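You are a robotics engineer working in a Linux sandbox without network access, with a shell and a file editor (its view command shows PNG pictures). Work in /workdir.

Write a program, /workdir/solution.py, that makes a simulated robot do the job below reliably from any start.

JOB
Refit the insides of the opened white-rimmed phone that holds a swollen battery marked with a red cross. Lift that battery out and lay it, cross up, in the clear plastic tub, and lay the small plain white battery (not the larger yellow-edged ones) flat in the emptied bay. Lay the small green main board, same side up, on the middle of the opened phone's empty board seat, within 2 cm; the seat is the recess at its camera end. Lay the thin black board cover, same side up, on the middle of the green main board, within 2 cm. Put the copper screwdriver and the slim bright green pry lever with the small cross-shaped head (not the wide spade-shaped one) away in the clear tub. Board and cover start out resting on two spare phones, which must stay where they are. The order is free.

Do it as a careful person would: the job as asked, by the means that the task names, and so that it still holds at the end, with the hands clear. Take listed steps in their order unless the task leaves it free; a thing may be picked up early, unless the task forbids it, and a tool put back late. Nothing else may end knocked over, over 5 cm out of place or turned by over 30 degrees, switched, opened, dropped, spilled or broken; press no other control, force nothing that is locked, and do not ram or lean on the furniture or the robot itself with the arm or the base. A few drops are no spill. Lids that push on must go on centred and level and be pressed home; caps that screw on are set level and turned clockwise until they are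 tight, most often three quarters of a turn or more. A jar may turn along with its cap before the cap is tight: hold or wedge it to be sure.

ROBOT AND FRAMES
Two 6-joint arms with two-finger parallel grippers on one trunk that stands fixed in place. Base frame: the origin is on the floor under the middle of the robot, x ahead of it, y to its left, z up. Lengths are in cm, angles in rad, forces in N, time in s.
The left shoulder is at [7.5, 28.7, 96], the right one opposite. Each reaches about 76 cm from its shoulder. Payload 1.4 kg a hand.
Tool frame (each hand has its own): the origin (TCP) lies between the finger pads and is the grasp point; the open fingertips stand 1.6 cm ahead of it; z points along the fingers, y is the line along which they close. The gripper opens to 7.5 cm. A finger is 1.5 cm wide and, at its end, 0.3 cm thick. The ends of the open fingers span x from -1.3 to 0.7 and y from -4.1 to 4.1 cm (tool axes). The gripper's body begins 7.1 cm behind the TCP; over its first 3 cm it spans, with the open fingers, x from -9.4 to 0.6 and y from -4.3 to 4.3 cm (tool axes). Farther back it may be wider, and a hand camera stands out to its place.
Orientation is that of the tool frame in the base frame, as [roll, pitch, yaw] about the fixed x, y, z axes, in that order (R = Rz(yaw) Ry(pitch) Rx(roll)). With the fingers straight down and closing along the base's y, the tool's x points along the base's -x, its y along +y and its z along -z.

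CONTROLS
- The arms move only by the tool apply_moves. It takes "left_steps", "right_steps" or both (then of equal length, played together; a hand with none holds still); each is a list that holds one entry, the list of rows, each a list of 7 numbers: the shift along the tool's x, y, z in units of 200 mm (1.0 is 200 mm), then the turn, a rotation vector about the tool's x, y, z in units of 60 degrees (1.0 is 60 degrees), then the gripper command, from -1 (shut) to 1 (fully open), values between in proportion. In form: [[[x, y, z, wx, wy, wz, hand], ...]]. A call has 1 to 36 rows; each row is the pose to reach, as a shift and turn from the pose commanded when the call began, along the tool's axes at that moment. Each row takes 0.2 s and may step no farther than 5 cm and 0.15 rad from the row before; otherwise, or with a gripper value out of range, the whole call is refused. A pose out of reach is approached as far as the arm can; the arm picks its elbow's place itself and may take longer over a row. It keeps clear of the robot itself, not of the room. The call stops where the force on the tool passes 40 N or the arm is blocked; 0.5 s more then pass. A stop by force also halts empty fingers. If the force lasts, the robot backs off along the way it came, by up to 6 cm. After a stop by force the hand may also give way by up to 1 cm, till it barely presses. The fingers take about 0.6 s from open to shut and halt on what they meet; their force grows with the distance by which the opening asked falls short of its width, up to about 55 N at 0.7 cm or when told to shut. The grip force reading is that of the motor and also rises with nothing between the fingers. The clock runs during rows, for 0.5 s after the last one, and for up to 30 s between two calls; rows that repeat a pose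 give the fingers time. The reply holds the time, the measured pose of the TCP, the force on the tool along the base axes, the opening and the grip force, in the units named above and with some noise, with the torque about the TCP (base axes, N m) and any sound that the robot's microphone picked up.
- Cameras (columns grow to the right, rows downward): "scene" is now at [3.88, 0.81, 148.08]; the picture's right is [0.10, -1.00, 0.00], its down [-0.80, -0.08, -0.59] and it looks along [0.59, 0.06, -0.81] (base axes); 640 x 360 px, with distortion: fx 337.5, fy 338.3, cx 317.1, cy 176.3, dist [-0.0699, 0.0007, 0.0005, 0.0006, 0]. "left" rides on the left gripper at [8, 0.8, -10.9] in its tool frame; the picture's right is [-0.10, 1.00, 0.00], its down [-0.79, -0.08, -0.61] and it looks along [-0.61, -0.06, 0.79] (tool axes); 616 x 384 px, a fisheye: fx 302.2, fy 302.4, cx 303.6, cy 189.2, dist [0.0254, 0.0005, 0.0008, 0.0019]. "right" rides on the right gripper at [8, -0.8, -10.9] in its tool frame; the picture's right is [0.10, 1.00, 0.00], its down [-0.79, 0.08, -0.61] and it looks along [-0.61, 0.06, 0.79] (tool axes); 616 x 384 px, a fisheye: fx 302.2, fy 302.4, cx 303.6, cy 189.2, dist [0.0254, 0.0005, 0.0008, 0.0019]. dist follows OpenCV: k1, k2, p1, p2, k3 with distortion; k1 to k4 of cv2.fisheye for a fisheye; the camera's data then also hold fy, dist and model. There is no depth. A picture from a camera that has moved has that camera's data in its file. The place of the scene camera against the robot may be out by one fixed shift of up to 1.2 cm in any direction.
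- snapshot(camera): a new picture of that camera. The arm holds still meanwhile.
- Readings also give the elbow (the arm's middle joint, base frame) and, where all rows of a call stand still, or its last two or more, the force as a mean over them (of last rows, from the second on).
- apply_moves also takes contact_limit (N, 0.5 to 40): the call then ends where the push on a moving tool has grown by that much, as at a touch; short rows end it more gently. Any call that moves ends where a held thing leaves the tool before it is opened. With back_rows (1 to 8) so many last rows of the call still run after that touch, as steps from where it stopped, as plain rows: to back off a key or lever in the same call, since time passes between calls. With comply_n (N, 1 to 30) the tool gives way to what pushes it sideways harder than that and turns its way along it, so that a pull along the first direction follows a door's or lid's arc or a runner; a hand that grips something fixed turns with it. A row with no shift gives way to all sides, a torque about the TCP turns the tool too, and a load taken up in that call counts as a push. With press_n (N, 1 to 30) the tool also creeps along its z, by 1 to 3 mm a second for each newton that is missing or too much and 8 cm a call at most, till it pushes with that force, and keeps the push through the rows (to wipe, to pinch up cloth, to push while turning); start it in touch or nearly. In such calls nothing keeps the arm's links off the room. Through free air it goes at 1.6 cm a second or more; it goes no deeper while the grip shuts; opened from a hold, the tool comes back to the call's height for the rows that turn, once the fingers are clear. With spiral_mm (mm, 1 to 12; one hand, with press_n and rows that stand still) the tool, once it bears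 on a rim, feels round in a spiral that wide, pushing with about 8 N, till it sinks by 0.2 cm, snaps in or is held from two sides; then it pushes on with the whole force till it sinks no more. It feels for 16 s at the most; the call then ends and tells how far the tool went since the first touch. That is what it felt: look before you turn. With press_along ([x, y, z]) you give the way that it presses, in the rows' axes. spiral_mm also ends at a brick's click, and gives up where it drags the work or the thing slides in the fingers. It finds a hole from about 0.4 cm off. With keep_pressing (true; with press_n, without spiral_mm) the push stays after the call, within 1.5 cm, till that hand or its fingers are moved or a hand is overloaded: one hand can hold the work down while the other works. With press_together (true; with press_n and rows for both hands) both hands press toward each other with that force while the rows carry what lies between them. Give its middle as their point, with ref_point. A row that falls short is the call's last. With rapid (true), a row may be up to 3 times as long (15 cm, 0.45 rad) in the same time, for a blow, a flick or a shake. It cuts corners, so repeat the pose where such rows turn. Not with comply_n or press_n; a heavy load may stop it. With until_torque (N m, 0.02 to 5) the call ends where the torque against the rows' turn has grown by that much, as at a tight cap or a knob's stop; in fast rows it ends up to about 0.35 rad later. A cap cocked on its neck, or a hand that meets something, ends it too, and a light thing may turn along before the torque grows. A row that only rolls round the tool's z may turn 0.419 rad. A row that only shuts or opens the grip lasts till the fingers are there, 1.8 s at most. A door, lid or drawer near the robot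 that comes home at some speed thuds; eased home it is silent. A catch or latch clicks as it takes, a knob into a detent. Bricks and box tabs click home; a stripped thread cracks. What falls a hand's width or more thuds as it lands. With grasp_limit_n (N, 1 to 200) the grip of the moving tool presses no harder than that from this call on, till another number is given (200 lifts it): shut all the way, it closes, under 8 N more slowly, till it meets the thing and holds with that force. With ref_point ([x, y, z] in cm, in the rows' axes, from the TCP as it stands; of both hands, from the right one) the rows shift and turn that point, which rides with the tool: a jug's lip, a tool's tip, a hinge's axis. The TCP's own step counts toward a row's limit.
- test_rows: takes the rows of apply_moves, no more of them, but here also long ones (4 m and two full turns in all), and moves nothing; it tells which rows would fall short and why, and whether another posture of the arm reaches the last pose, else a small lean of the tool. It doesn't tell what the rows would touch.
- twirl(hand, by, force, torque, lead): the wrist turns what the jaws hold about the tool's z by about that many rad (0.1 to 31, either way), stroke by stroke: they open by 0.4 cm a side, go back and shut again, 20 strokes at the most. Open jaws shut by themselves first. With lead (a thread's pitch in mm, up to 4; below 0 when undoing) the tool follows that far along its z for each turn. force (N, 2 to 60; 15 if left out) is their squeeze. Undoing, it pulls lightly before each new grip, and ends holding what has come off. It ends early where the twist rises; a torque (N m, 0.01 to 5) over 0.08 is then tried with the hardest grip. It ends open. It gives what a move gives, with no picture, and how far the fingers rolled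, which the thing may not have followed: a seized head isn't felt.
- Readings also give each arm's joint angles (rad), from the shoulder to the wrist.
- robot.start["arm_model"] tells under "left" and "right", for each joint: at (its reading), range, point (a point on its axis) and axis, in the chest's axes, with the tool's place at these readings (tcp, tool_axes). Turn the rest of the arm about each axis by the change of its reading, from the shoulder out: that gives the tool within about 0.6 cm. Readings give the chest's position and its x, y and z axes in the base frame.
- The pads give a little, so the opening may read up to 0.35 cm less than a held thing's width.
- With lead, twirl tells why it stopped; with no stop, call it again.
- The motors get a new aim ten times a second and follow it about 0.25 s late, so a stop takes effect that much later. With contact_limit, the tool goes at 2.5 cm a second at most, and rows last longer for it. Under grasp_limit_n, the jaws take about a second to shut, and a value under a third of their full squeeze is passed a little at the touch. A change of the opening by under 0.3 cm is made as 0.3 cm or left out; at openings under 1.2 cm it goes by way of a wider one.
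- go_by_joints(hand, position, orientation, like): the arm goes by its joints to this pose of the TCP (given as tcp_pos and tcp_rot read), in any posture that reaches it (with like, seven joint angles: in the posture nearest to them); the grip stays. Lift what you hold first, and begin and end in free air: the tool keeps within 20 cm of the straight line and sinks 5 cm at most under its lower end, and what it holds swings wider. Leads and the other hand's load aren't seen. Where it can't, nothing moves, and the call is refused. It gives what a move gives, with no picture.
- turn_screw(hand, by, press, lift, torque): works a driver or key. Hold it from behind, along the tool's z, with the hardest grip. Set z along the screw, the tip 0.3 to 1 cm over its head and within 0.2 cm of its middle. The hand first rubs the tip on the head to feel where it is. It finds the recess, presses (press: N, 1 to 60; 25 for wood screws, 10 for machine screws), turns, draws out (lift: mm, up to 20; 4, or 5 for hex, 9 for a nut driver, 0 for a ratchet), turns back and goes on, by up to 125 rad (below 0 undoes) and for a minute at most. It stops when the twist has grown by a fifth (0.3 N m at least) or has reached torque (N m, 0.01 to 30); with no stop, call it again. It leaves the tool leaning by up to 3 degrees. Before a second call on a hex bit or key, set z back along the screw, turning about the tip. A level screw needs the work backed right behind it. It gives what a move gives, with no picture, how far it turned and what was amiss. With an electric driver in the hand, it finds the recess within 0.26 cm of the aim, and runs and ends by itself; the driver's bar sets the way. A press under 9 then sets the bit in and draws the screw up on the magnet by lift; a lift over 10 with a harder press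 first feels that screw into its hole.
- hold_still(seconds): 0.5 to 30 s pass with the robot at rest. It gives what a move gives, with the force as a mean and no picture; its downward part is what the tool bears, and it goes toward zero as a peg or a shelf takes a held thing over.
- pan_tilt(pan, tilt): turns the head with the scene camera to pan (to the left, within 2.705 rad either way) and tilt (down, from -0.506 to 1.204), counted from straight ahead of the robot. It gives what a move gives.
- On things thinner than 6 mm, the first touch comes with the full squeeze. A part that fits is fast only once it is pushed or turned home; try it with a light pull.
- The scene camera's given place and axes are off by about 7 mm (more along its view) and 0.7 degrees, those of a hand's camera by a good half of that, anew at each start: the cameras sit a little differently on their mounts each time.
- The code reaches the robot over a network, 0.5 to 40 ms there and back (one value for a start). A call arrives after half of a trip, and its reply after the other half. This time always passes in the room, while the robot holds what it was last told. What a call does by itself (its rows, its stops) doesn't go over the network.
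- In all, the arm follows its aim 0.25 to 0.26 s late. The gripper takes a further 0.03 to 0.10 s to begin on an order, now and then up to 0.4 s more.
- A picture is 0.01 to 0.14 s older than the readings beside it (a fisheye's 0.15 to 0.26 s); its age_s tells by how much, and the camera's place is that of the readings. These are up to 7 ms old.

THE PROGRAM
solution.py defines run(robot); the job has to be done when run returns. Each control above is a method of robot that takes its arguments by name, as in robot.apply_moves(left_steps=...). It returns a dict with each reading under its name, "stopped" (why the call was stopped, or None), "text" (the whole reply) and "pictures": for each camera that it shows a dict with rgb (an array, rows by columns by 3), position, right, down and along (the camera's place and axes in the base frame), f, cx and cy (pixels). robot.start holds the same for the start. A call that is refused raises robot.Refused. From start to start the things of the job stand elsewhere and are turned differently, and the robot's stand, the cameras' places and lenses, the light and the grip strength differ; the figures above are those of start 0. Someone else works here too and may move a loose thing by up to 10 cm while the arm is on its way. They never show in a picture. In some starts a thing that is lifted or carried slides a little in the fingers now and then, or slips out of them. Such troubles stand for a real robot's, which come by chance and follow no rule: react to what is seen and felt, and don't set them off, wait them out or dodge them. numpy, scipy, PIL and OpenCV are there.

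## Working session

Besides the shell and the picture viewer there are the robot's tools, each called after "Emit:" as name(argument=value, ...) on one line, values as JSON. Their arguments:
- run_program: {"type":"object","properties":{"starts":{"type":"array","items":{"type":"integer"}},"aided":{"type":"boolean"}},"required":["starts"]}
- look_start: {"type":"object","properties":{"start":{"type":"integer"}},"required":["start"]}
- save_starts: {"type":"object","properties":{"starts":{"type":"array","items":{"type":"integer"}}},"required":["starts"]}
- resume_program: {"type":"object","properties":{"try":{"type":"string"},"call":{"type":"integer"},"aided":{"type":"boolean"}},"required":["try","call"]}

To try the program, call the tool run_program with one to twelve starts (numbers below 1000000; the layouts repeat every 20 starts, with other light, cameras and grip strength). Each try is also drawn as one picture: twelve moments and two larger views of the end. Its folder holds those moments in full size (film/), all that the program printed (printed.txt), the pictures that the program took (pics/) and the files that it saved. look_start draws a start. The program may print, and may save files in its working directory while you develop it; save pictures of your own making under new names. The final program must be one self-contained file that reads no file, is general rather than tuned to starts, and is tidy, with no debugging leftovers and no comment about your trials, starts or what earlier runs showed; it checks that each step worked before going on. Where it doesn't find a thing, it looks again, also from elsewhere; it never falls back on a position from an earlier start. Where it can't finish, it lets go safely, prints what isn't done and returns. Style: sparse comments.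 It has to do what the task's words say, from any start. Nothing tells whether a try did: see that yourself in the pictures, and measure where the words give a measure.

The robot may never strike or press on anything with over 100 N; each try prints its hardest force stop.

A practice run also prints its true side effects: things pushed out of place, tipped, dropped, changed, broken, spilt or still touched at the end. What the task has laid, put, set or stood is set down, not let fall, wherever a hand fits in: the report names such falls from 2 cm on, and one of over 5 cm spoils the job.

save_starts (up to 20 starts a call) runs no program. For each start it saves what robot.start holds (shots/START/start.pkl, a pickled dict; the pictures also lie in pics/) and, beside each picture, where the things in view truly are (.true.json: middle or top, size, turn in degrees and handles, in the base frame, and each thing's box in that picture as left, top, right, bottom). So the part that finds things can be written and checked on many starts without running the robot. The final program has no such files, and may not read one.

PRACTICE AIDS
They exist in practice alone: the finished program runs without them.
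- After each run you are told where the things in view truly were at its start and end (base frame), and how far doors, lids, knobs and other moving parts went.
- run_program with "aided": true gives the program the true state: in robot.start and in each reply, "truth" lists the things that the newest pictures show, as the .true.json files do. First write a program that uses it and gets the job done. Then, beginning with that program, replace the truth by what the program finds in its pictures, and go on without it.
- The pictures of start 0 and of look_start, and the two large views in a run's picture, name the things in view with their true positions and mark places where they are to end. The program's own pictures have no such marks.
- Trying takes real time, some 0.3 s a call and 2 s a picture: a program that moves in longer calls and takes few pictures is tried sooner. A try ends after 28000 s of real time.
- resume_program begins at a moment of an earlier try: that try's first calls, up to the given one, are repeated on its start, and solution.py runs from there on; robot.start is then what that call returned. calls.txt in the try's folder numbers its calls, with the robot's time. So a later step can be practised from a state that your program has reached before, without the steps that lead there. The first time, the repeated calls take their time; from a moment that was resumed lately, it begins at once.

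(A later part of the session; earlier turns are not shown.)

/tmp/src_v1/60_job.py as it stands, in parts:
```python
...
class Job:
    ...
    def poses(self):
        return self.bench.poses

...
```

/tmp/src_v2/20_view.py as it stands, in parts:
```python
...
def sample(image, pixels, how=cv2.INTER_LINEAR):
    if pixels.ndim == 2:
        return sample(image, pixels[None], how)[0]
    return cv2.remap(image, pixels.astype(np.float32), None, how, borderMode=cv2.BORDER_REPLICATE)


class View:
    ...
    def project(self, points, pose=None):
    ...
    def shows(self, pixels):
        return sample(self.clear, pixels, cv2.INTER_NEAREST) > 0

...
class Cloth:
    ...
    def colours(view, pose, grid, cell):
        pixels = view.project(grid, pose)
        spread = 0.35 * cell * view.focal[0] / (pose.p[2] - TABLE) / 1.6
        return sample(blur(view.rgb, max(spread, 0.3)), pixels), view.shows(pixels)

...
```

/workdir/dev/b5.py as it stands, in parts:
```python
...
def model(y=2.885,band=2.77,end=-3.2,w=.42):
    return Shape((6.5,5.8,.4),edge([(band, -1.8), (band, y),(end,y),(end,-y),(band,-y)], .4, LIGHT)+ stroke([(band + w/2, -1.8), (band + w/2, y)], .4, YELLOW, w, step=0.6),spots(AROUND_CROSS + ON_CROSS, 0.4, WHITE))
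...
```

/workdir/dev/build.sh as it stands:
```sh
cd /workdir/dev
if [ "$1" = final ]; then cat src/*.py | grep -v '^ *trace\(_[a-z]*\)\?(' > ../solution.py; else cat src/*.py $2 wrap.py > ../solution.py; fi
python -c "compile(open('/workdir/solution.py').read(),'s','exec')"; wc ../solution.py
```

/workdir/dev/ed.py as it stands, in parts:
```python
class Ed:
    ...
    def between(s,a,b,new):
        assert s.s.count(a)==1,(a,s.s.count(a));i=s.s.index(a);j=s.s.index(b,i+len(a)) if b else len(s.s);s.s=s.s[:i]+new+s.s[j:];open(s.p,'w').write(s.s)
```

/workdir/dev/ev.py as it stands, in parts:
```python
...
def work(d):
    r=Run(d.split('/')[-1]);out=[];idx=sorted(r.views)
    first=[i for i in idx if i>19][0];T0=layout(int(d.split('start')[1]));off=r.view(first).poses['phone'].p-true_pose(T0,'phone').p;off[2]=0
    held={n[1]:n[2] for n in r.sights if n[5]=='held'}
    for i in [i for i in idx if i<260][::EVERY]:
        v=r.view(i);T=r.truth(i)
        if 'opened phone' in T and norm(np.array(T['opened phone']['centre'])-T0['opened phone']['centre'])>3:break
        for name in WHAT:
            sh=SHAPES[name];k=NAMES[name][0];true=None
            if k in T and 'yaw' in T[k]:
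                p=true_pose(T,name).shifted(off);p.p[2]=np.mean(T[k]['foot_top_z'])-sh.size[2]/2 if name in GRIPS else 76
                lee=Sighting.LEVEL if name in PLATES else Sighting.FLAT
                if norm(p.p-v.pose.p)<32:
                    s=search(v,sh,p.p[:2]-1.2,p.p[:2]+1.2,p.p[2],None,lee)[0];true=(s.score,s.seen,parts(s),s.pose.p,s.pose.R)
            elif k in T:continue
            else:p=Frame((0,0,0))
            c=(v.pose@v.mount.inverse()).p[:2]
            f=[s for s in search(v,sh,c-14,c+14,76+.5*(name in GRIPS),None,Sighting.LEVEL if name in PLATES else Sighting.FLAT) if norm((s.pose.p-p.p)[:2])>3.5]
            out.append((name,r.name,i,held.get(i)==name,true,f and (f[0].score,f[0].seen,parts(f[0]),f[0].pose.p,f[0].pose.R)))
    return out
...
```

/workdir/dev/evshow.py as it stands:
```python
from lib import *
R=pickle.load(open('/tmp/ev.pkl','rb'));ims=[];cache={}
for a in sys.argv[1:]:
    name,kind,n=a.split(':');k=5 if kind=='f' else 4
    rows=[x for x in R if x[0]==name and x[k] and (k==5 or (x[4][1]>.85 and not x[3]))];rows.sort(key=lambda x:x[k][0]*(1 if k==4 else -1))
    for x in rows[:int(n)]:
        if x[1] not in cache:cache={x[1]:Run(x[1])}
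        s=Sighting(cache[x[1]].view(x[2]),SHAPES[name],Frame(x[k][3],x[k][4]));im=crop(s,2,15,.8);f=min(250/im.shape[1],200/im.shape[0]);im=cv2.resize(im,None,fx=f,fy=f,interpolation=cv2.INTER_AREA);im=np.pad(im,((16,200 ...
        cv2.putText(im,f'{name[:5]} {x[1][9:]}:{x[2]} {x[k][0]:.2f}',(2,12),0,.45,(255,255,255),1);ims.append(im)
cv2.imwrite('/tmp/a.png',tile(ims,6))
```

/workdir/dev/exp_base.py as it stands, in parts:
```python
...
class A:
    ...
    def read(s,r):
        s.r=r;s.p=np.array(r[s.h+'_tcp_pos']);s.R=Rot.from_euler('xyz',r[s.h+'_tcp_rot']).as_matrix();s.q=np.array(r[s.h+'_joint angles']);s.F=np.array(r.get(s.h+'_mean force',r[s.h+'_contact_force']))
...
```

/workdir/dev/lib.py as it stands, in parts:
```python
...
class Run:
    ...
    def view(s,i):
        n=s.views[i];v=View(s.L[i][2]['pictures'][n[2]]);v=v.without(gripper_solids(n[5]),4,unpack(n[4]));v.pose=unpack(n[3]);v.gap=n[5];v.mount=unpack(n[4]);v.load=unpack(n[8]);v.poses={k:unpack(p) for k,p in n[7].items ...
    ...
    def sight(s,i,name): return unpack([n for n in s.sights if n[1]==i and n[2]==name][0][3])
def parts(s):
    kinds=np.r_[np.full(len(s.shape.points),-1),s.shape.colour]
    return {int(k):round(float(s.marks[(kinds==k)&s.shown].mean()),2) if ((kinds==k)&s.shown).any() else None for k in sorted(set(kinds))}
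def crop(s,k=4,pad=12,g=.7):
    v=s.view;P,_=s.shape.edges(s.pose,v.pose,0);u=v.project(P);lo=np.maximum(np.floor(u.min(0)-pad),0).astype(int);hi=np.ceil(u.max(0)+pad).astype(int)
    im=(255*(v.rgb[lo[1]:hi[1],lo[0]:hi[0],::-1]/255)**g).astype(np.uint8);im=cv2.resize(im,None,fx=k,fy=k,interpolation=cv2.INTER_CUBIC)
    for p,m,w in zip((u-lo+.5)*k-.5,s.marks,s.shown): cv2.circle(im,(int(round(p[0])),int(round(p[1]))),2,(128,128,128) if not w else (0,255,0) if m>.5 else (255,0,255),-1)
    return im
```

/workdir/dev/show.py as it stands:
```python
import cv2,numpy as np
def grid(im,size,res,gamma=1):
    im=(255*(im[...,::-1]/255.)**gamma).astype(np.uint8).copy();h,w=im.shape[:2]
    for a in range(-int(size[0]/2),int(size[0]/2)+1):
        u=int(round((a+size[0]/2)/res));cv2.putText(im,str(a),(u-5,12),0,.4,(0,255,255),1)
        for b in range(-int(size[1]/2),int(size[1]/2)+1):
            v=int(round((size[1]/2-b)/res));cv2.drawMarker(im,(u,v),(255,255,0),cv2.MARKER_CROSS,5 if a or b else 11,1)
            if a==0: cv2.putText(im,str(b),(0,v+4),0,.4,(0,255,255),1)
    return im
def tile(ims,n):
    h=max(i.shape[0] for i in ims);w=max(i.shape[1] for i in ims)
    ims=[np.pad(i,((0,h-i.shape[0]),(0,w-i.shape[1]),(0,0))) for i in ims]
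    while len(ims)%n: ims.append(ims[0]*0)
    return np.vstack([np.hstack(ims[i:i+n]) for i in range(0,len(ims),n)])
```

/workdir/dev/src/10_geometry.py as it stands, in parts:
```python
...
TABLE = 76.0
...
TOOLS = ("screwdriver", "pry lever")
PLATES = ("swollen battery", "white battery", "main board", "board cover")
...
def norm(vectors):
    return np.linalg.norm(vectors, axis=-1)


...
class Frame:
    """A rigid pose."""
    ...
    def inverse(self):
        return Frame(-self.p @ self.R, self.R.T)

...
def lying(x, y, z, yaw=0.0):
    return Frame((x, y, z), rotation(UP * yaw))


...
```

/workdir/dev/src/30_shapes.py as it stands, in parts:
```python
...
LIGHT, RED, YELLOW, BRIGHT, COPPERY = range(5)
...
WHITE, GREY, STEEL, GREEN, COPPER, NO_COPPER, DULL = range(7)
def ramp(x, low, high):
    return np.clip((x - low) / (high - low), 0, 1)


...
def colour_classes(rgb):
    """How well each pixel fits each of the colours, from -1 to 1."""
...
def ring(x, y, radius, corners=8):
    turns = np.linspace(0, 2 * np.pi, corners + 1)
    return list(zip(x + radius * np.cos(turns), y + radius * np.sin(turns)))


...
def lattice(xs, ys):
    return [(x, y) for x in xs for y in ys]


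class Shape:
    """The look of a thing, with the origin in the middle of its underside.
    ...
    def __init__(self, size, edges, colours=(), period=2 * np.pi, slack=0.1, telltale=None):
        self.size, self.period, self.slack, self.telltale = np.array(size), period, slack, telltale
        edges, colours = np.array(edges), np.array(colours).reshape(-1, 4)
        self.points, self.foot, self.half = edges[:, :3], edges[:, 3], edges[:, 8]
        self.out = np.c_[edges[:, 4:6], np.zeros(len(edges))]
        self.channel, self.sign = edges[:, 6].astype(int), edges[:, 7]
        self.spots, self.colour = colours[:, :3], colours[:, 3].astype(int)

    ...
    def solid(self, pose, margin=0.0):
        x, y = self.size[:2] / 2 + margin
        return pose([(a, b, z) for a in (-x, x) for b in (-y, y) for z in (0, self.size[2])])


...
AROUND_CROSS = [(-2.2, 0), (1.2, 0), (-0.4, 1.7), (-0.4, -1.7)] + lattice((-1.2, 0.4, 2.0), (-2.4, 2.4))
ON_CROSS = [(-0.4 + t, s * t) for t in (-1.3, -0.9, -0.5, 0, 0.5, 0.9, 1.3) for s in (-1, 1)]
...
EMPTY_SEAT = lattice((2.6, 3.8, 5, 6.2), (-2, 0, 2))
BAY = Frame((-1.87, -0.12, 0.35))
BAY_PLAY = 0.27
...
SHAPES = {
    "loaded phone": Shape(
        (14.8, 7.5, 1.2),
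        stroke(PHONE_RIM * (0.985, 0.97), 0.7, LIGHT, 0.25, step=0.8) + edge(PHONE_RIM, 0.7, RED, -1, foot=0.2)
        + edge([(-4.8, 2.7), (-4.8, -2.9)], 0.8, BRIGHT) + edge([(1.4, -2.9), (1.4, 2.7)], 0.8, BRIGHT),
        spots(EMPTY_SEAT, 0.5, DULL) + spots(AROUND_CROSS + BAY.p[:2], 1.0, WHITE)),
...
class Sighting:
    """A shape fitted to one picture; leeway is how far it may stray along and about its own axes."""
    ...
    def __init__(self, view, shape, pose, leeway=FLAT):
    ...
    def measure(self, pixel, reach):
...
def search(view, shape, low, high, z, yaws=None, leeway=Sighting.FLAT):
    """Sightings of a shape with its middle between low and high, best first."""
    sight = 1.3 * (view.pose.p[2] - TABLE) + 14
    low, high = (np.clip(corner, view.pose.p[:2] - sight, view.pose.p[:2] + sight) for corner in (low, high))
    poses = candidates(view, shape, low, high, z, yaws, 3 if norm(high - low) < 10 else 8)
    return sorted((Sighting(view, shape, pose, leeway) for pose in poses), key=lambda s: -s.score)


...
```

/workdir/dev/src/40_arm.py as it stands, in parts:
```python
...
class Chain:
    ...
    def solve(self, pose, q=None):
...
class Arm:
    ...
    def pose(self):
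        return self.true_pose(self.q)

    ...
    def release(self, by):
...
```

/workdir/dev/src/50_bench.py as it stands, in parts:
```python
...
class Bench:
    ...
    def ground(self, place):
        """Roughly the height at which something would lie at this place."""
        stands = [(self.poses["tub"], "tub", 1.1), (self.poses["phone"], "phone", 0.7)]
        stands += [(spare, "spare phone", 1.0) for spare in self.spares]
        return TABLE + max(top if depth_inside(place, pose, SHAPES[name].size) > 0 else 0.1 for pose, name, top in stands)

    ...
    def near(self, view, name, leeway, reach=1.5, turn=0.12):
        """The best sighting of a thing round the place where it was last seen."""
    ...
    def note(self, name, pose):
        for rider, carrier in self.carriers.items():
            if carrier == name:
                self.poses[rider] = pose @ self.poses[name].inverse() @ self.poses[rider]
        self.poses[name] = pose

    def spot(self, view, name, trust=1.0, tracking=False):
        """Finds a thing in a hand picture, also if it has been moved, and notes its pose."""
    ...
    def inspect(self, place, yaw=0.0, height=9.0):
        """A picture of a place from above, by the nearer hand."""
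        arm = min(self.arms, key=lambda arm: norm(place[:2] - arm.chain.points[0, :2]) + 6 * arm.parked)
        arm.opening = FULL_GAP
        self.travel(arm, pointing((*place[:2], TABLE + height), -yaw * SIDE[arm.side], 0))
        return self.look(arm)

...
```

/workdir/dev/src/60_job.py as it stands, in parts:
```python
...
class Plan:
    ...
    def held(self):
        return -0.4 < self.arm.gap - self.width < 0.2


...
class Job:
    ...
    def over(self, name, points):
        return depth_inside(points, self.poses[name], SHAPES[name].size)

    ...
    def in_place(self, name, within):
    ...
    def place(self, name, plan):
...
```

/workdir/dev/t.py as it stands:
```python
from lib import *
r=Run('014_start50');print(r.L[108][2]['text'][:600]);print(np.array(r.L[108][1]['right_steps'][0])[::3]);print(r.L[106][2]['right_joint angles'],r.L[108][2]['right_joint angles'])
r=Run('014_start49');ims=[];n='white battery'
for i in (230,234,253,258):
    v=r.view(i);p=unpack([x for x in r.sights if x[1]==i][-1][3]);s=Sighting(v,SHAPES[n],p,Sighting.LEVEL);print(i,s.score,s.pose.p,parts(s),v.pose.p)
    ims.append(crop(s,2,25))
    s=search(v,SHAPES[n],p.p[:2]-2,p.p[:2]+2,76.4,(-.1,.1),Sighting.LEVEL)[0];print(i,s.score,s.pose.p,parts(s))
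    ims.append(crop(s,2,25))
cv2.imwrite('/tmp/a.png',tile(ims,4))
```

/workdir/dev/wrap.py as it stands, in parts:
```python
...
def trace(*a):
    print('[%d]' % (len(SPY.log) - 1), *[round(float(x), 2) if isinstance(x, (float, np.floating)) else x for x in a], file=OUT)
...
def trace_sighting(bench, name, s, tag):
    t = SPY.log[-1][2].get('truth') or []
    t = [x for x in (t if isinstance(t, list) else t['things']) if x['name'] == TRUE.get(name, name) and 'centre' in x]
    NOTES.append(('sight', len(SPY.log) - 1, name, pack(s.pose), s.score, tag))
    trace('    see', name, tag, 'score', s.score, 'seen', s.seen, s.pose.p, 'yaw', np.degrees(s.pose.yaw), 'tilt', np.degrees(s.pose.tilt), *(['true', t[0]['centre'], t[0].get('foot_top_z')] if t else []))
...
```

View /tmp/a.png

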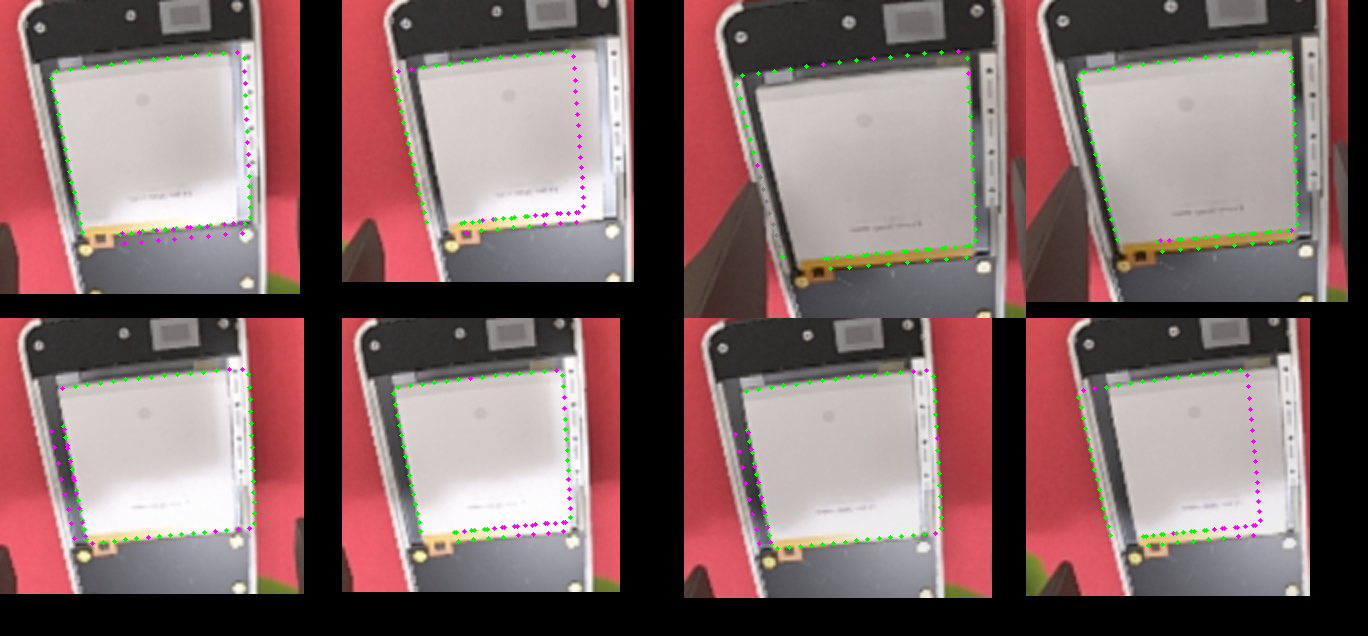

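```bash
cd /workdir/dev; cp -r src /tmp/src_v4; cat > e1.py <<'E'
from ed import Ed
e=Ed('30')
e('''def spots(points, z, colour):
    return [[x, y, z, colour] for x, y in points]


''','')
e('''    The edges of the channel named by telltale have to show, however few they are.
''','''    Patches are (colour, height, points). The edges of the channel telltale have to show, however few they are.
''')
e('def __init__(self, size, edges, colours=(),','def __init__(self, size, edges, patches=(),')
e('''        edges, colours = np.array(edges), np.array(colours).reshape(-1, 4)
''','''        spots = [(x, y, z, colour, k) for k, (colour, z, points) in enumerate(patches) for x, y in points]
        edges, spots = np.array(edges), np.reshape(spots, (-1, 5))
''')
e('''self.spots, self.colour = colours[:, :3], colours[:, 3].astype(int)''','''self.spots, (self.colour, self.patch) = spots[:, :3], spots[:, 3:].T.astype(int)''')
e('spots(EMPTY_SEAT, 0.5, DULL) + spots(AROUND_CROSS + BAY.p[:2], 1.0, WHITE)),','[(DULL, 0.5, EMPTY_SEAT), (WHITE, 1.0, AROUND_CROSS + BAY.p[:2])]),')
e('spots(lattice((-6.5, -3, 0, 3, 6), (-2.2, 0, 2.2)), 0.7, DULL)),','[(DULL, 0.7, lattice((-6.5, -3, 0, 3, 6), (-2.2, 0, 2.2)))]),')
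e('spots(lattice((-5, -3, -1, 1, 3, 5), (-2.3, 0, 2.3)), 1.0, DULL),','[(DULL, 1.0, lattice((-5, -3, -1, 1, 3, 5), (-2.3, 0, 2.3)))],')
e('spots(AROUND_CROSS, 0.7, WHITE)),','[(WHITE, 0.7, AROUND_CROSS)]),')
e('''spots(AROUND_CROSS + ON_CROSS, 0.4, WHITE)),''','''[(WHITE, 0.4, points) for points in [AROUND_CROSS, ON_CROSS] + MARGINS]),''')
e('''SHIELDS = [''','''MARGINS = ([lattice(np.linspace(-2.6, 2.2, 6), [y]) for y in (-2.65, -2.4, -2.15, 2.15, 2.4, 2.65)]
           + [lattice([-2.95], np.linspace(-2.2, 2.2, 6))])
SHIELDS = [''')
e('''        spots([((x0 + x1) / 2 + a, (y0 + y1) / 2 + b) for x0, x1, y0, y1 in SHIELDS
               for a, b in lattice((-0.5, 0, 0.5), (-0.35, 0.35))], 0.2, GREY)
        + spots(lattice((-2.2, 0, 2.2), (-2, 0, 2)), 0.1, DULL)),''','''        [(GREY, 0.2, [((x0 + x1) / 2 + a, (y0 + y1) / 2 + b) for x0, x1, y0, y1 in SHIELDS
                      for a, b in lattice((-0.5, 0, 0.5), (-0.35, 0.35))]),
         (DULL, 0.1, lattice((-2.2, 0, 2.2), (-2, 0, 2)))]),''')
e('spots(lattice((-2, -0.7, 0.7, 2), (-3, -1.6, 1.6, 3)), 0.1, DULL)),','[(DULL, 0.1, lattice((-2, -0.7, 0.7, 2), (-3, -1.6, 1.6, 3)))]),')
e.between('        spots(lattice(np.linspace(-5.4, 0.7, 16)','    "pry lever": Shape(','''        [(COPPER, 0.4, lattice(np.linspace(-5.4, 0.7, 16), (-0.18, 0.18))),
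         (NO_COPPER, 0.4, lattice(np.linspace(-5.4, 0.7, 6), (-0.75, 0.75)) + lattice((-7.5, -7, -6.5), (-0.1, 0.1))),
         (STEEL, 0.3, lattice(np.linspace(1.6, 4.2, 12), [0]))], slack=0.2, telltale=LIGHT),
''')
e('spots(lattice(np.linspace(-4.5, 4.4, 20), (0,)) + lattice((3.7, 4.0), (-0.55, 0.55)), 0.3, GREEN)),','[(GREEN, 0.3, lattice(np.linspace(-4.5, 4.4, 20), [0]) + lattice((3.7, 4.0), (-0.55, 0.55)))]),')
e.between('        pixels = view.project(self.pose(np.vstack([shape.spots, [0, 0, 0]])))','    def measure(self','''        self.marks, self.shown = strength * np.exp(-(offset / slack) ** 2) * shown, shown
        # The edges and each of the colours have to fit; what is hidden counts as doubtful.
        self.score = np.average(self.marks, weights=np.where(shown, 1, 0.1))
        telling = self.marks[shown & (shape.channel == shape.telltale)]
        self.score *= ramp((telling.sum() + 0.8) / (len(telling) + 2), 0, 0.4)
        self.score *= np.prod([self.colour_fit(colour) for colour in set(shape.colour)])
        self.seen = shown.mean()

    def colour_fit(self, colour):
        """How well the worst patch of this colour fits."""
        chosen = self.shape.colour == colour
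        pixels, patch = self.view.project(self.pose(self.shape.spots[chosen])), self.shape.patch[chosen]
        shown = self.view.shows(pixels)
        fit = (colour_classes(sample(self.view.rgb, pixels))[:, colour] + 1) / 2
        weight = np.where(shown, 1, 0.1)
        fit[~shown] = np.average(np.where(shown, fit, 0.5), weights=weight)
        return min(np.average(fit[patch == k], weights=weight[patch == k]) for k in set(patch))

''')
e=Ed('40')
e('''        used = norm(np.array(model["axis"])) > 0.5
        self.home, limits, points, axes = (np.array(model[k])[used] for''','''        self.used = norm(np.array(model["axis"])) > 0.5
        self.home, limits, points, axes = (np.array(model[k])[self.used] for''')
e('''        self.q = self.chain.home
        self.note(start)''','''        self.note(start)''')
e('''        q = self.chain.solve(self.reading, self.q)
        self.q = self.q if q is None else q
''','''        angles = np.array(reply[self.side + "_joint angles"])[self.chain.used]
        q = self.chain.solve(self.reading, angles)
        self.q = angles if q is None else q
''')
E
cat ed.py; PYTHONPATH=. python3 e1.py; sed -n '/^class Sighting/,/^def search/p' src/30_shapes.py; grep -n '"pry lever": Shape' -B5 -A4 src/30_shapes.py
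```

```text
class Ed:
    def __init__(s,p):
        import glob;s.p=glob.glob('/workdir/dev/src/'+p+'*')[0];s.s=open(s.p).read()
    def __call__(s,a,b):
        assert s.s.count(a)==1,(a,s.s.count(a));s.s=s.s.replace(a,b);open(s.p,'w').write(s.s)
    def between(s,a,b,new):
        assert s.s.count(a)==1,(a,s.s.count(a));i=s.s.index(a);j=s.s.index(b,i+len(a)) if b else len(s.s);s.s=s.s[:i]+new+s.s[j:];open(s.p,'w').write(s.s)
class Sighting:
    """A shape fitted to one picture; leeway is how far it may stray along and about its own axes."""

    FLAT = (1, 1, 1e-4, 1e-5, 1e-5, 0.3)
    LEVEL = (1, 1, 0.5, 1e-5, 1e-5, 0.3)
    LOOSE = (1, 1, 0.5, 0.1, 0.1, 0.3)

    def __init__(self, view, shape, pose, leeway=FLAT):
        self.view, self.shape, self.pose = view, shape, pose
        prior = stiffness(pose, leeway)
        pixel = norm(pose.p - view.pose.p) / view.focal[0]
        for reach in (max(0.3 / pixel, 2), max(0.2 / pixel, 2), 2.5, 2, 2):
            points, across, offset, strength, shown = self.measure(pixel, reach)
            J = pixel_rates(view, view.pose, points, across, self.pose.p)
            step = np.zeros(6)
            for scale in (reach, 0.5 * reach, 0.35 * reach):
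                weight = strength * shown / (1 + ((offset - J @ step) / scale) ** 2) ** 2 / 0.7 ** 2
                self.certainty = (J.T * weight) @ J
                step = np.linalg.solve(self.certainty + prior, (J.T * weight) @ offset + prior @ self.pose.step_to(pose))
            self.pose = self.pose.nudged(step)
        slack = max(shape.slack / pixel, 1.5)
        _, _, offset, strength, shown = self.measure(pixel, slack + 0.5)
        self.marks, self.shown = strength * np.exp(-(offset / slack) ** 2) * shown, shown
        # The edges and each of the colours have to fit; what is hidden counts as doubtful.
        self.score = np.average(self.marks, weights=np.where(shown, 1, 0.1))
        telling = self.marks[shown & (shape.channel == shape.telltale)]
        self.score *= ramp((telling.sum() + 0.8) / (len(telling) + 2), 0, 0.4)
        self.score *= np.prod([self.colour_fit(colour) for colour in set(shape.colour)])
        self.seen = shown.mean()

    def colour_fit(self, colour):
        """How well the worst patch of this colour fits."""
        chosen = self.shape.colour == colour
        pixels, patch = self.view.project(self.pose(self.shape.spots[chosen])), self.shape.patch[chosen]
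        shown = self.view.shows(pixels)
        fit = (colour_classes(sample(self.view.rgb, pixels))[:, colour] + 1) / 2
        weight = np.where(shown, 1, 0.1)
        fit[~shown] = np.average(np.where(shown, fit, 0.5), weights=weight)
        return min(np.average(fit[patch == k], weights=weight[patch == k]) for k in set(patch))

    def measure(self, pixel, reach):
        points, out = self.shape.edges(self.pose, self.view.pose, pixel)
        pixels = self.view.project(points)
        along = self.view.project(points + 0.01 * np.cross(self.pose.R[:, 2], out)) - pixels
        across = along[:, ::-1] * (1, -1) / (norm(along)[:, None] + 1e-12)
        across *= np.sign(((self.view.project(points + 0.01 * out) - pixels) * across).sum(1))[:, None]
        offset, strength = edge_offsets(self.view, pixels, across, self.shape.channel, self.shape.sign, reach)
        return points, across, offset, strength, self.view.shows(pixels)


def search(view, shape, low, high, z, yaws=None, leeway=Sighting.FLAT):
171-        + edge([(-5.75, 0.3), (-5.75, -0.3)], 0.45, COPPERY, step=0.12)
172-        + edge([(1.2, -0.25), (1.2, 0.25)], 0.5, COPPERY, step=0.1),
173-        [(COPPER, 0.4, lattice(np.linspace(-5.4, 0.7, 16), (-0.18, 0.18))),
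174-         (NO_COPPER, 0.4, lattice(np.linspace(-5.4, 0.7, 6), (-0.75, 0.75)) + lattice((-7.5, -7, -6.5), (-0.1, 0.1))),
175-         (STEEL, 0.3, lattice(np.linspace(1.6, 4.2, 12), [0]))], slack=0.2, telltale=LIGHT),
176:    "pry lever": Shape(
177-        (9.8, 1.9, 0.5),
178-        edge(LEVER_SIDE + [(x, -y) for x, y in LEVER_SIDE[::-1]], 0.3, RED, -1, foot=0.05),
179-        [(GREEN, 0.3, lattice(np.linspace(-4.5, 4.4, 20), [0]) + lattice((3.7, 4.0), (-0.55, 0.55)))]),
180-}
```

```bash
cd /workdir/dev; cat > e1.py <<'E'
from ed import Ed
e=Ed('50')
e('(self.poses["tub"], "tub", 1.1), (self.poses["phone"], "phone", 0.7)','(self.poses["tub"], "tub", 1.4), (self.poses["phone"], "phone", 0.4)')
e.between('    def near(self','    def note(self','''    def near(self, view, name, leeway, z, reach=1.5, turn=0.12):
        """The best sighting of a thing round the place where it was last seen."""
        shape, pose, merit = SHAPES[name], self.poses[name], partial(self.merit, name)
        yaws = pose.yaw + np.array([-1, 1]) * min(turn, shape.period / 2)
        found = search(view, shape, pose.p[:2] - reach, pose.p[:2] + reach, z, yaws, leeway)
        best = max(*found, Sighting(view, shape, pose, leeway), key=merit)
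        best = max(best, Sighting(view, shape, best.pose, leeway), key=merit)
        if name in PLATES and leeway == Sighting.LEVEL:
            tilted = Sighting(view, shape, Sighting(view, shape, best.pose, Sighting.LOOSE).pose, Sighting.LOOSE)
            if tilted.pose.tilt > 0.07 and merit(tilted) > max(1.2 * merit(best), self.SURE[name]):
                return tilted
        return best

    def merit(self, name, sighting):
        """The score, less if the thing would float, and none if the sighting is of the other battery."""
        pose = sighting.pose
        if any(arm.load for arm in self.arms) or name not in PLATES:
            return sighting.score
        if name == "white battery":
            others = (Sighting(sighting.view, SHAPES["swollen battery"], pose @ lying(0, 0, -0.2, k * np.pi / 2))
                      for k in range(4))
            if (norm((pose.p - self.poses["swollen battery"].p)[:2]) < 2.5
                    or any(other.score > 0.85 * sighting.score for other in others)):
                return 0.0
        return sighting.score * (1 - 0.25 * ramp(abs(pose.p[2] - self.ground(pose.p)) - 3 * pose.tilt, 0.4, 0.9))

''')
e.between('''        leeway, sure, last =''','''        trace_sighting(self, name, found, "near")''','''        leeway, sure, last = Sighting.LEVEL if name in PLATES else Sighting.FLAT, self.SURE[name], self.poses[name]
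        z = self.ground(last.p) if name in PLATES + TOOLS else TABLE
        self.poses[name] = lying(*last.p[:2], last.p[2] if name in PLATES else z, last.yaw)
        found = self.near(view, name, leeway, z)
''')
e('self.near(view, name, leeway, 11, np.pi)','self.near(view, name, leeway, z, 11, np.pi)')
e('self.near(view, "phone", Sighting.LEVEL)','self.near(view, "phone", Sighting.LEVEL, TABLE)')
e('''                for height in (0, 1) if name in PLATES else (0,):
                    self.poses[name] = lying(*place[:2], TABLE + height, known.yaw)
                    with suppress(Lost):
                        return self.spot(view, name)
''','''                self.poses[name] = lying(*place[:2], self.ground(place), known.yaw)
                return self.spot(view, name)
''')
e=Ed('10')
e('from itertools import product','from functools import partial\nfrom itertools import product')
e=Ed('60')
e('''slid = self.bench.near(view, name, (1, 1, 0.15, 0.08 if name in PLATES else 1e-3, 0.08, 0.1), 1.0)''','''leeway = (1, 1, 0.15, 0.08 if name in PLATES else 1e-3, 0.08, 0.1)
        slid = self.bench.near(view, name, leeway, self.poses[name].p[2], 1.0)''')
e('''        arm.release(0.5)
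''','''        held = arm.pose @ arm.load
        self.poses[name] = lying(*held.p[:2], bench.ground(held.p), held.yaw)
        arm.release(0.5)
''')
E
PYTHONPATH=. python3 e1.py; python3 - <<'E'
s=open('lib.py').read();i=s.index('def parts');j=s.index('def crop')
open('lib.py','w').write(s[:i]+"def parts(s): return [round(float(x),2) for x in [s.marks[s.shown].mean() if s.shown.any() else 0]+[s.colour_fit(c) for c in sorted(set(s.shape.colour))]]\n"+s[j:])
E
python3 t.py | tail -8; time python3 ev.py 014 4 'white battery' 2>/dev/null;  python3 evshow.py 'white battery:f:12' 'white battery:t:12' 2>/dev/null
```

```text
230 0.6151713951460349 [44.05  9.91 77.55] [0.62, 1.0] [35.76 10.73 95.49]
230 0.5963296403393819 [44.45  9.62 76.25] [0.6, 1.0]
234 0.0 [43.61  9.51 77.38] [0.83, 0.0] [35.37 10.99 91.81]
234 0.8935502351799671 [44.43  9.63 76.32] [0.89, 1.0]
253 0.40146950099629936 [43.73 10.06 77.96] [0.58, 0.69] [35.58 11.08 96.67]
253 0.5886415335652094 [44.54  9.82 76.19] [0.59, 1.0]
258 0.4119319327475867 [43.77 10.09 77.98] [0.65, 0.63] [36.25 11.45 96.81]
258 0.5373003777480964 [44.53  9.82 76.18] [0.54, 1.0]
white battery 48 true [0.17 0.35 0.7  0.84 0.92] false [0.39 0.59 0.7  0.77] held [0.42 0.62 0.7 ]
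    low 40:148 [0.26, 0.67] 40:162 [0.29, 0.67] 40:135 [0.34, 0.65] 49:228 [0.6, 1.0]
    high 44:101 [ 54.4  -12.6   77.32] 41:84 [ 46.6  -20.14  77.07] 48:63 [ 53.03 -16.86  76.86] 54:61 [ 59.57 -25.21  76.9 ]
real	0m52.622s
user	1m37.377s
sys	0m2.438s
```

View /tmp/a.png

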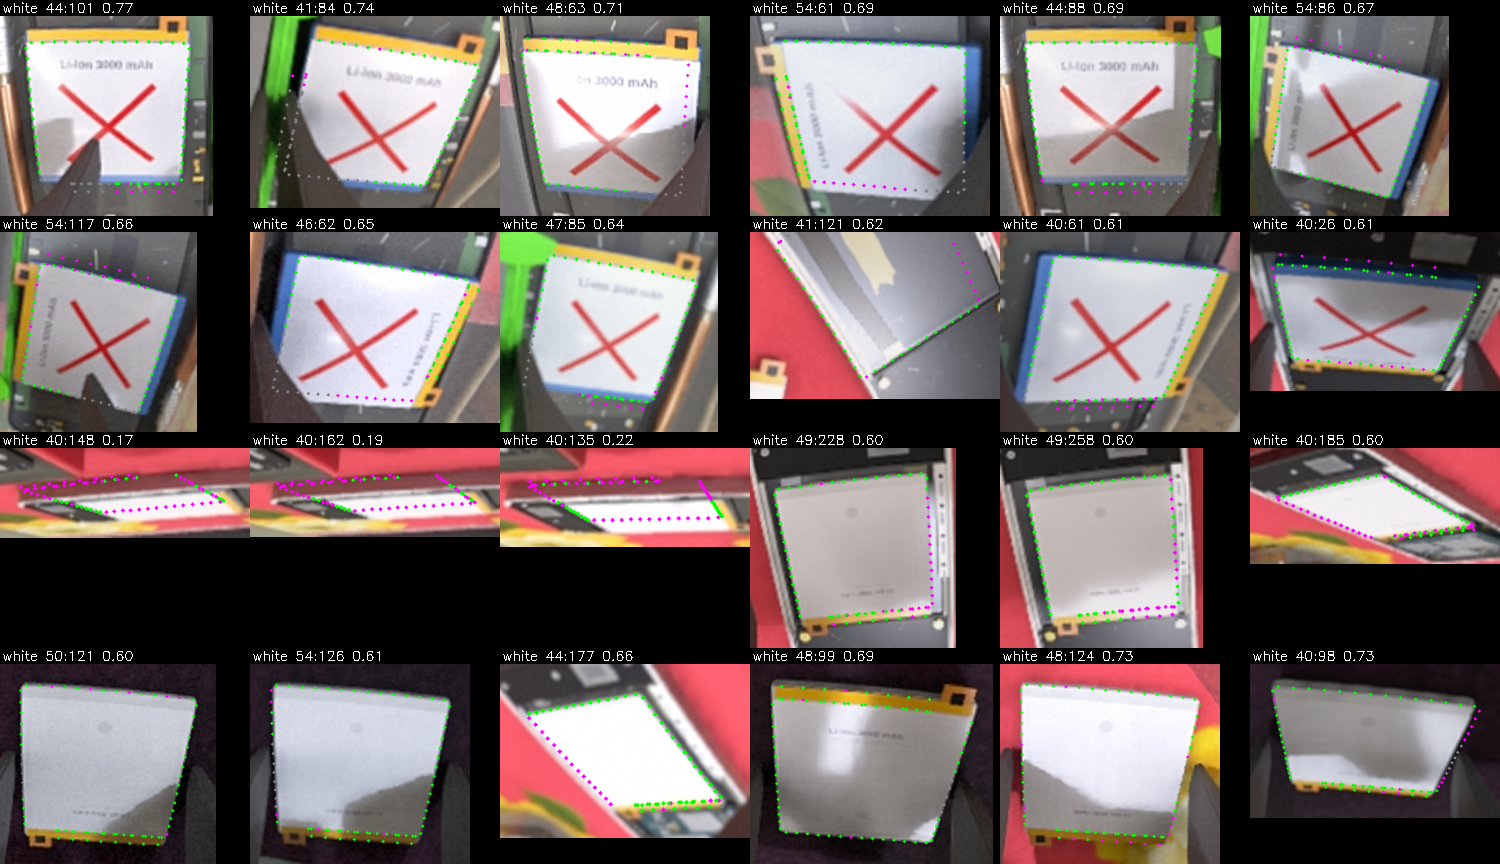

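```bash
cd /workdir/dev; cat > e1.py <<'E'
from ed import Ed
e=Ed('30')
e('[AROUND_CROSS, ON_CROSS] + MARGINS]),','[AROUND_CROSS, ON_CROSS] + MARGINS], telltale=YELLOW),')
e('ramp(low, 50, 100)','ramp(low, 45, 80)')
E
PYTHONPATH=. python3 e1.py; python3 - <<'E'
s=open('ev.py').read()
s=s.replace("if norm((s.pose.p-p.p)[:2])>3.5]","if norm((s.pose.p-p.p)[:2])>3.5 and not (name=='white battery' and max(Sighting(v,SHAPES['swollen battery'],s.pose@lying(0,0,-.2,k*np.pi/2)).score for k in range(4))>.85*s.score)]")
open('ev.py','w').write(s)
E
time python3 ev.py 014 3 'white battery' 2>/dev/null;  python3 evshow.py 'white battery:f:12' 'white battery:t:12' 2>/dev/null
```

```text
white battery 76 true [0.03 0.48 0.78 0.86 0.92] false [0.36 0.59 0.67 0.68] held [0.46 0.65 0.74]
    low 40:162 [0.29, 0.67] 40:140 [0.49, 1.0] 40:153 [0.32, 0.68] 49:253 [0.59, 1.0]
    high 44:93 [ 54.38 -12.6   77.34] 41:82 [ 47.11 -20.02  76.63] 40:66 [ 65.61 -16.96  76.69] 47:89 [ 48.39 -21.48  76.61]
real	1m22.957s
user	2m39.039s
sys	0m3.421s
```

View /tmp/a.png

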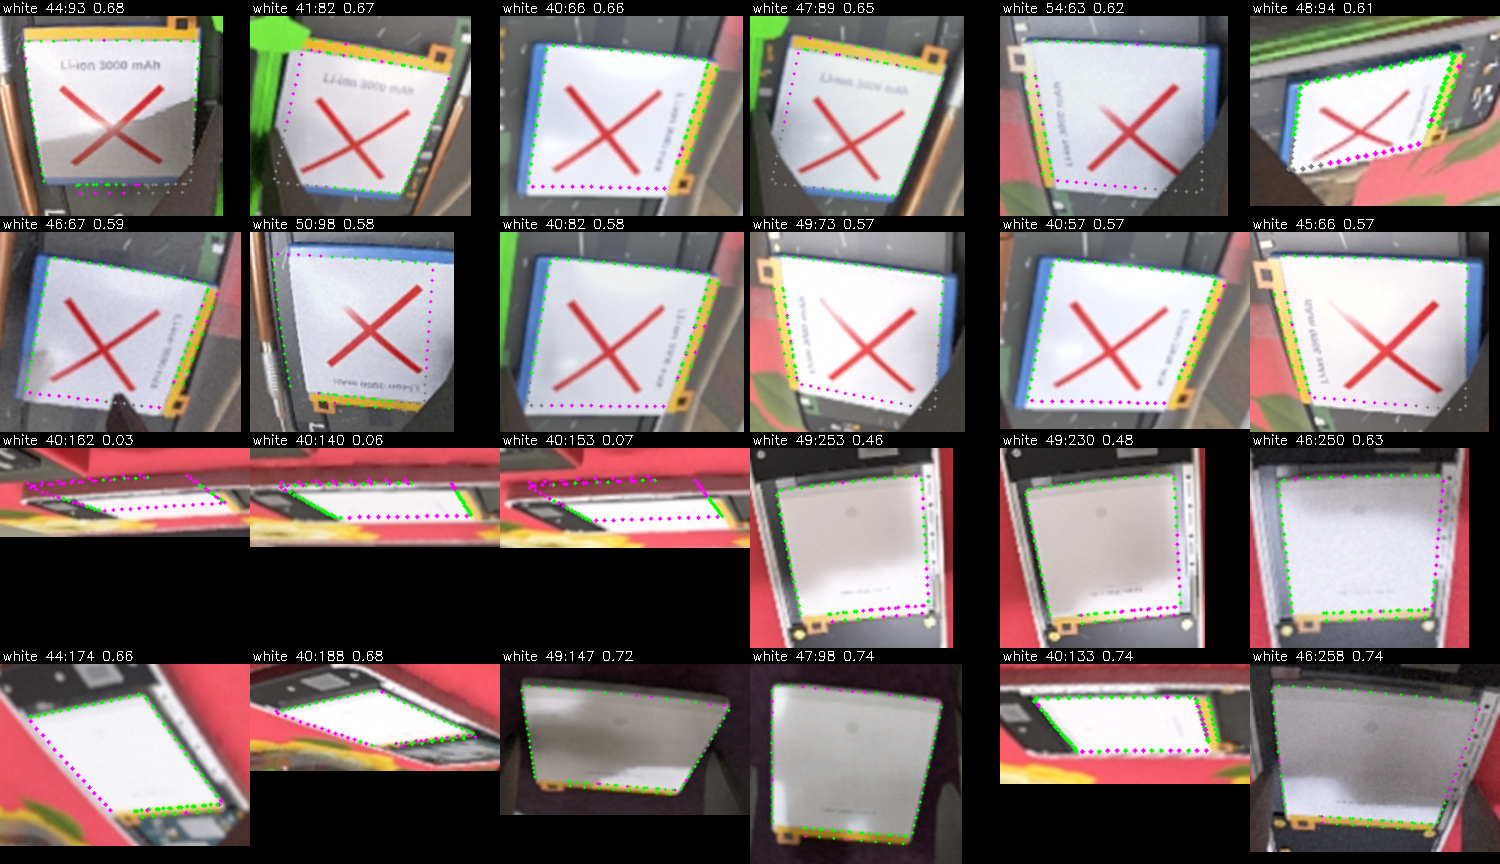

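```bash
cd /workdir/dev; cat > e1.py <<'E'
from ed import Ed
e=Ed('30')
e('''[(WHITE, 0.4, points) for points in [AROUND_CROSS, ON_CROSS] + MARGINS], telltale=YELLOW),''','''[(WHITE, 0.4, points) for points in [AROUND_CROSS] + MARGINS]
        + [(NO_RED, 0.4, [point]) for point in ring(-0.4, 0, 1.0, 24)], telltale=YELLOW),''')
e('ON_CROSS = [(-0.4 + t, s * t) for t in (-1.3, -0.9, -0.5, 0, 0.5, 0.9, 1.3) for s in (-1, 1)]\n','')
e('WHITE, GREY, STEEL, GREEN, COPPER, NO_COPPER, DULL = range(7)','WHITE, GREY, STEEL, GREEN, NO_RED, COPPER, NO_COPPER, DULL = range(8)')
e('''        coppery, 1 - coppery,''','''        ramp((r - g) / (r + 20), 0.4, 0.2),
        coppery, 1 - coppery,''')
e('(len(telling) + 2), 0, 0.4)','(len(telling) + 2), 0.05, 0.35)')
e=Ed('50')
e.between('    def merit(self','    def note(self','''    def merit(self, name, sighting):
        """The score, less if the thing would float."""
        pose = sighting.pose
        if any(arm.load for arm in self.arms) or name not in PLATES:
            return sighting.score
        return sighting.score * (1 - 0.25 * ramp(abs(pose.p[2] - self.ground(pose.p)) - 3 * pose.tilt, 0.4, 0.9))

''')
E
PYTHONPATH=. python3 e1.py; python3 - <<'E'
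s=open('ev.py').read()
i=s.index(" and not (name=='white battery'");j=s.index("]\n",i)
open('ev.py','w').write(s[:i]+s[j:])
E
time python3 ev.py 01[34] 4 'white battery' 2>/dev/null;  python3 evshow.py 'white battery:f:12' 'white battery:t:12' 2>/dev/null
```

```text
white battery 106 true [0.01 0.57 0.77 0.84 0.92] false [0.08 0.3  0.41 0.48] held [0.5  0.62 0.73]
    low 40:162 [0.29, 0.67, 1.0] 40:148 [0.26, 0.67, 1.0] 0:256 [0.31, 0.67, 1.0] 0:242 [0.3, 0.67, 0.86]
    high 54:162 [63.71  3.94 75.94] 41:121 [38.81  3.83 76.39] 13:230 [ 46.69 -10.15  76.7 ] 0:197 [ 39.88 -26.06  76.53]
real	1m44.424s
user	3m16.724s
sys	0m4.516s
```

View /tmp/a.png

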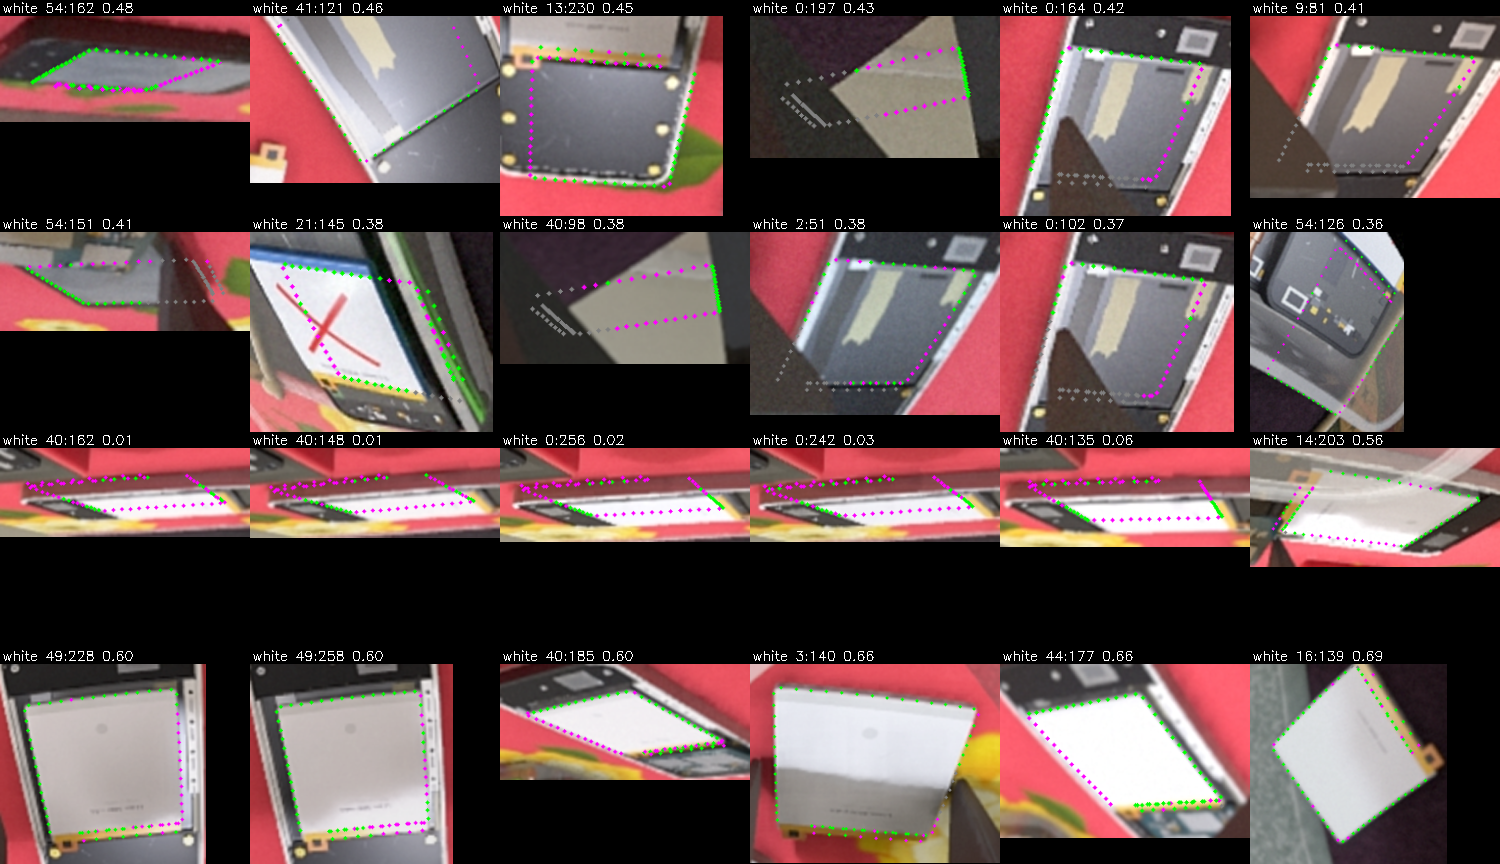

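```bash
cd /workdir/dev; cat > e1.py <<'E'
from ed import Ed
e=Ed('30')
e('SEAT = Frame((4.42, 0, 0.32))','SEAT = Frame((4.54, 0, 0.32))')
e=Ed('50')
e('"white battery": 0.62','"white battery": 0.55')
e('sighting.score * (1 - 0.25 * ramp(abs(pose.p[2] - self.ground(pose.p)) - 3 * pose.tilt, 0.4, 0.9))','sighting.score * ramp(abs(pose.p[2] - self.ground(pose.p)) - 3 * pose.tilt, 2.9, 0.4)')
e=Ed('60')
e.between('    def seated(self):','    def in_place(self','''    def seating(self, view):
        """How clear a picture is, and whether it has the white battery's corners where a seated one's are."""
        shape, to_bay = SHAPES["white battery"], (self.bench.spot(view, "phone", trust=0.7) @ BAY).inverse()
        found = Sighting(view, shape, self.bench.spot(view, "white battery", 0.7, tracking=True), Sighting.LOOSE)
        pose, eye = to_bay @ found.pose, to_bay(view.pose.p)
        rays, corners = shape.solid(pose)[1::2] - eye, shape.solid(Frame())[1::2]
        apparent = eye + rays * ((corners - eye) / rays)[:, 2:]
        trace("   off", found.score, pose.p, np.degrees(pose.yaw), np.degrees(pose.tilt), (apparent - corners)[:, 0], (apparent - corners)[:, 1])
        return found.score, abs(apparent - corners).max() < BAY_PLAY + (0.06 if pose.tilt < 0.022 else -0.04)

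    def seated(self):
        """Whether the white battery lies flat in the bay; glare or a no calls for a look from elsewhere."""
        place = self.poses["white battery"].p
        if self.over("phone", place) < 2:
            return False
        verdicts = [self.seating(self.bench.seen_in["white battery"])]
        for yaw in (0.8, 0.0):
            clarity, flat = max(verdicts)
            if clarity < 0.75 or not (flat or len(verdicts) > 1):
                verdicts.append(self.seating(self.bench.inspect(place, yaw, height=4)))
        return max(verdicts)[1]

''')
E
PYTHONPATH=. python3 e1.py; sh build.sh; cat s1.py | head -30; ls ../shots | head -50 | tr '\n' ' '
```

```text
 1590  9334 76197 ../solution.py
from lib import *
ims=[]
for s in (0,2,3,5,9,12,13,14):
    r=Run(f'012_start{s}');T=layout(s);k=0
    for i in sorted(r.views):
        if i>26 or r.views[i][2]!='right':continue
        v=r.view(i);off=v.poses['phone'].p-true_pose(T,'phone').p;p=true_pose(T,'screwdriver').shifted(off)
        f=search(v,SHAPES['screwdriver'],p.p[:2]-1,p.p[:2]+1,76.3,(p.yaw-.1,p.yaw+.1))[0]
        if f.seen>.9 and k<2 and (k==0 or i>20):
            k+=1;im=overlay(f,(14,2.6),.02);cv2.putText(im,f'{s} {i} {parts(f)}',(5,122),0,.5,(255,255,255),1);ims.append(im)
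cv2.imwrite('/tmp/a.png',tile(ims,2))
0 1 10 11 12 13 14 15 16 17 18 19 2 3 4 5 6 7 8 9 
```

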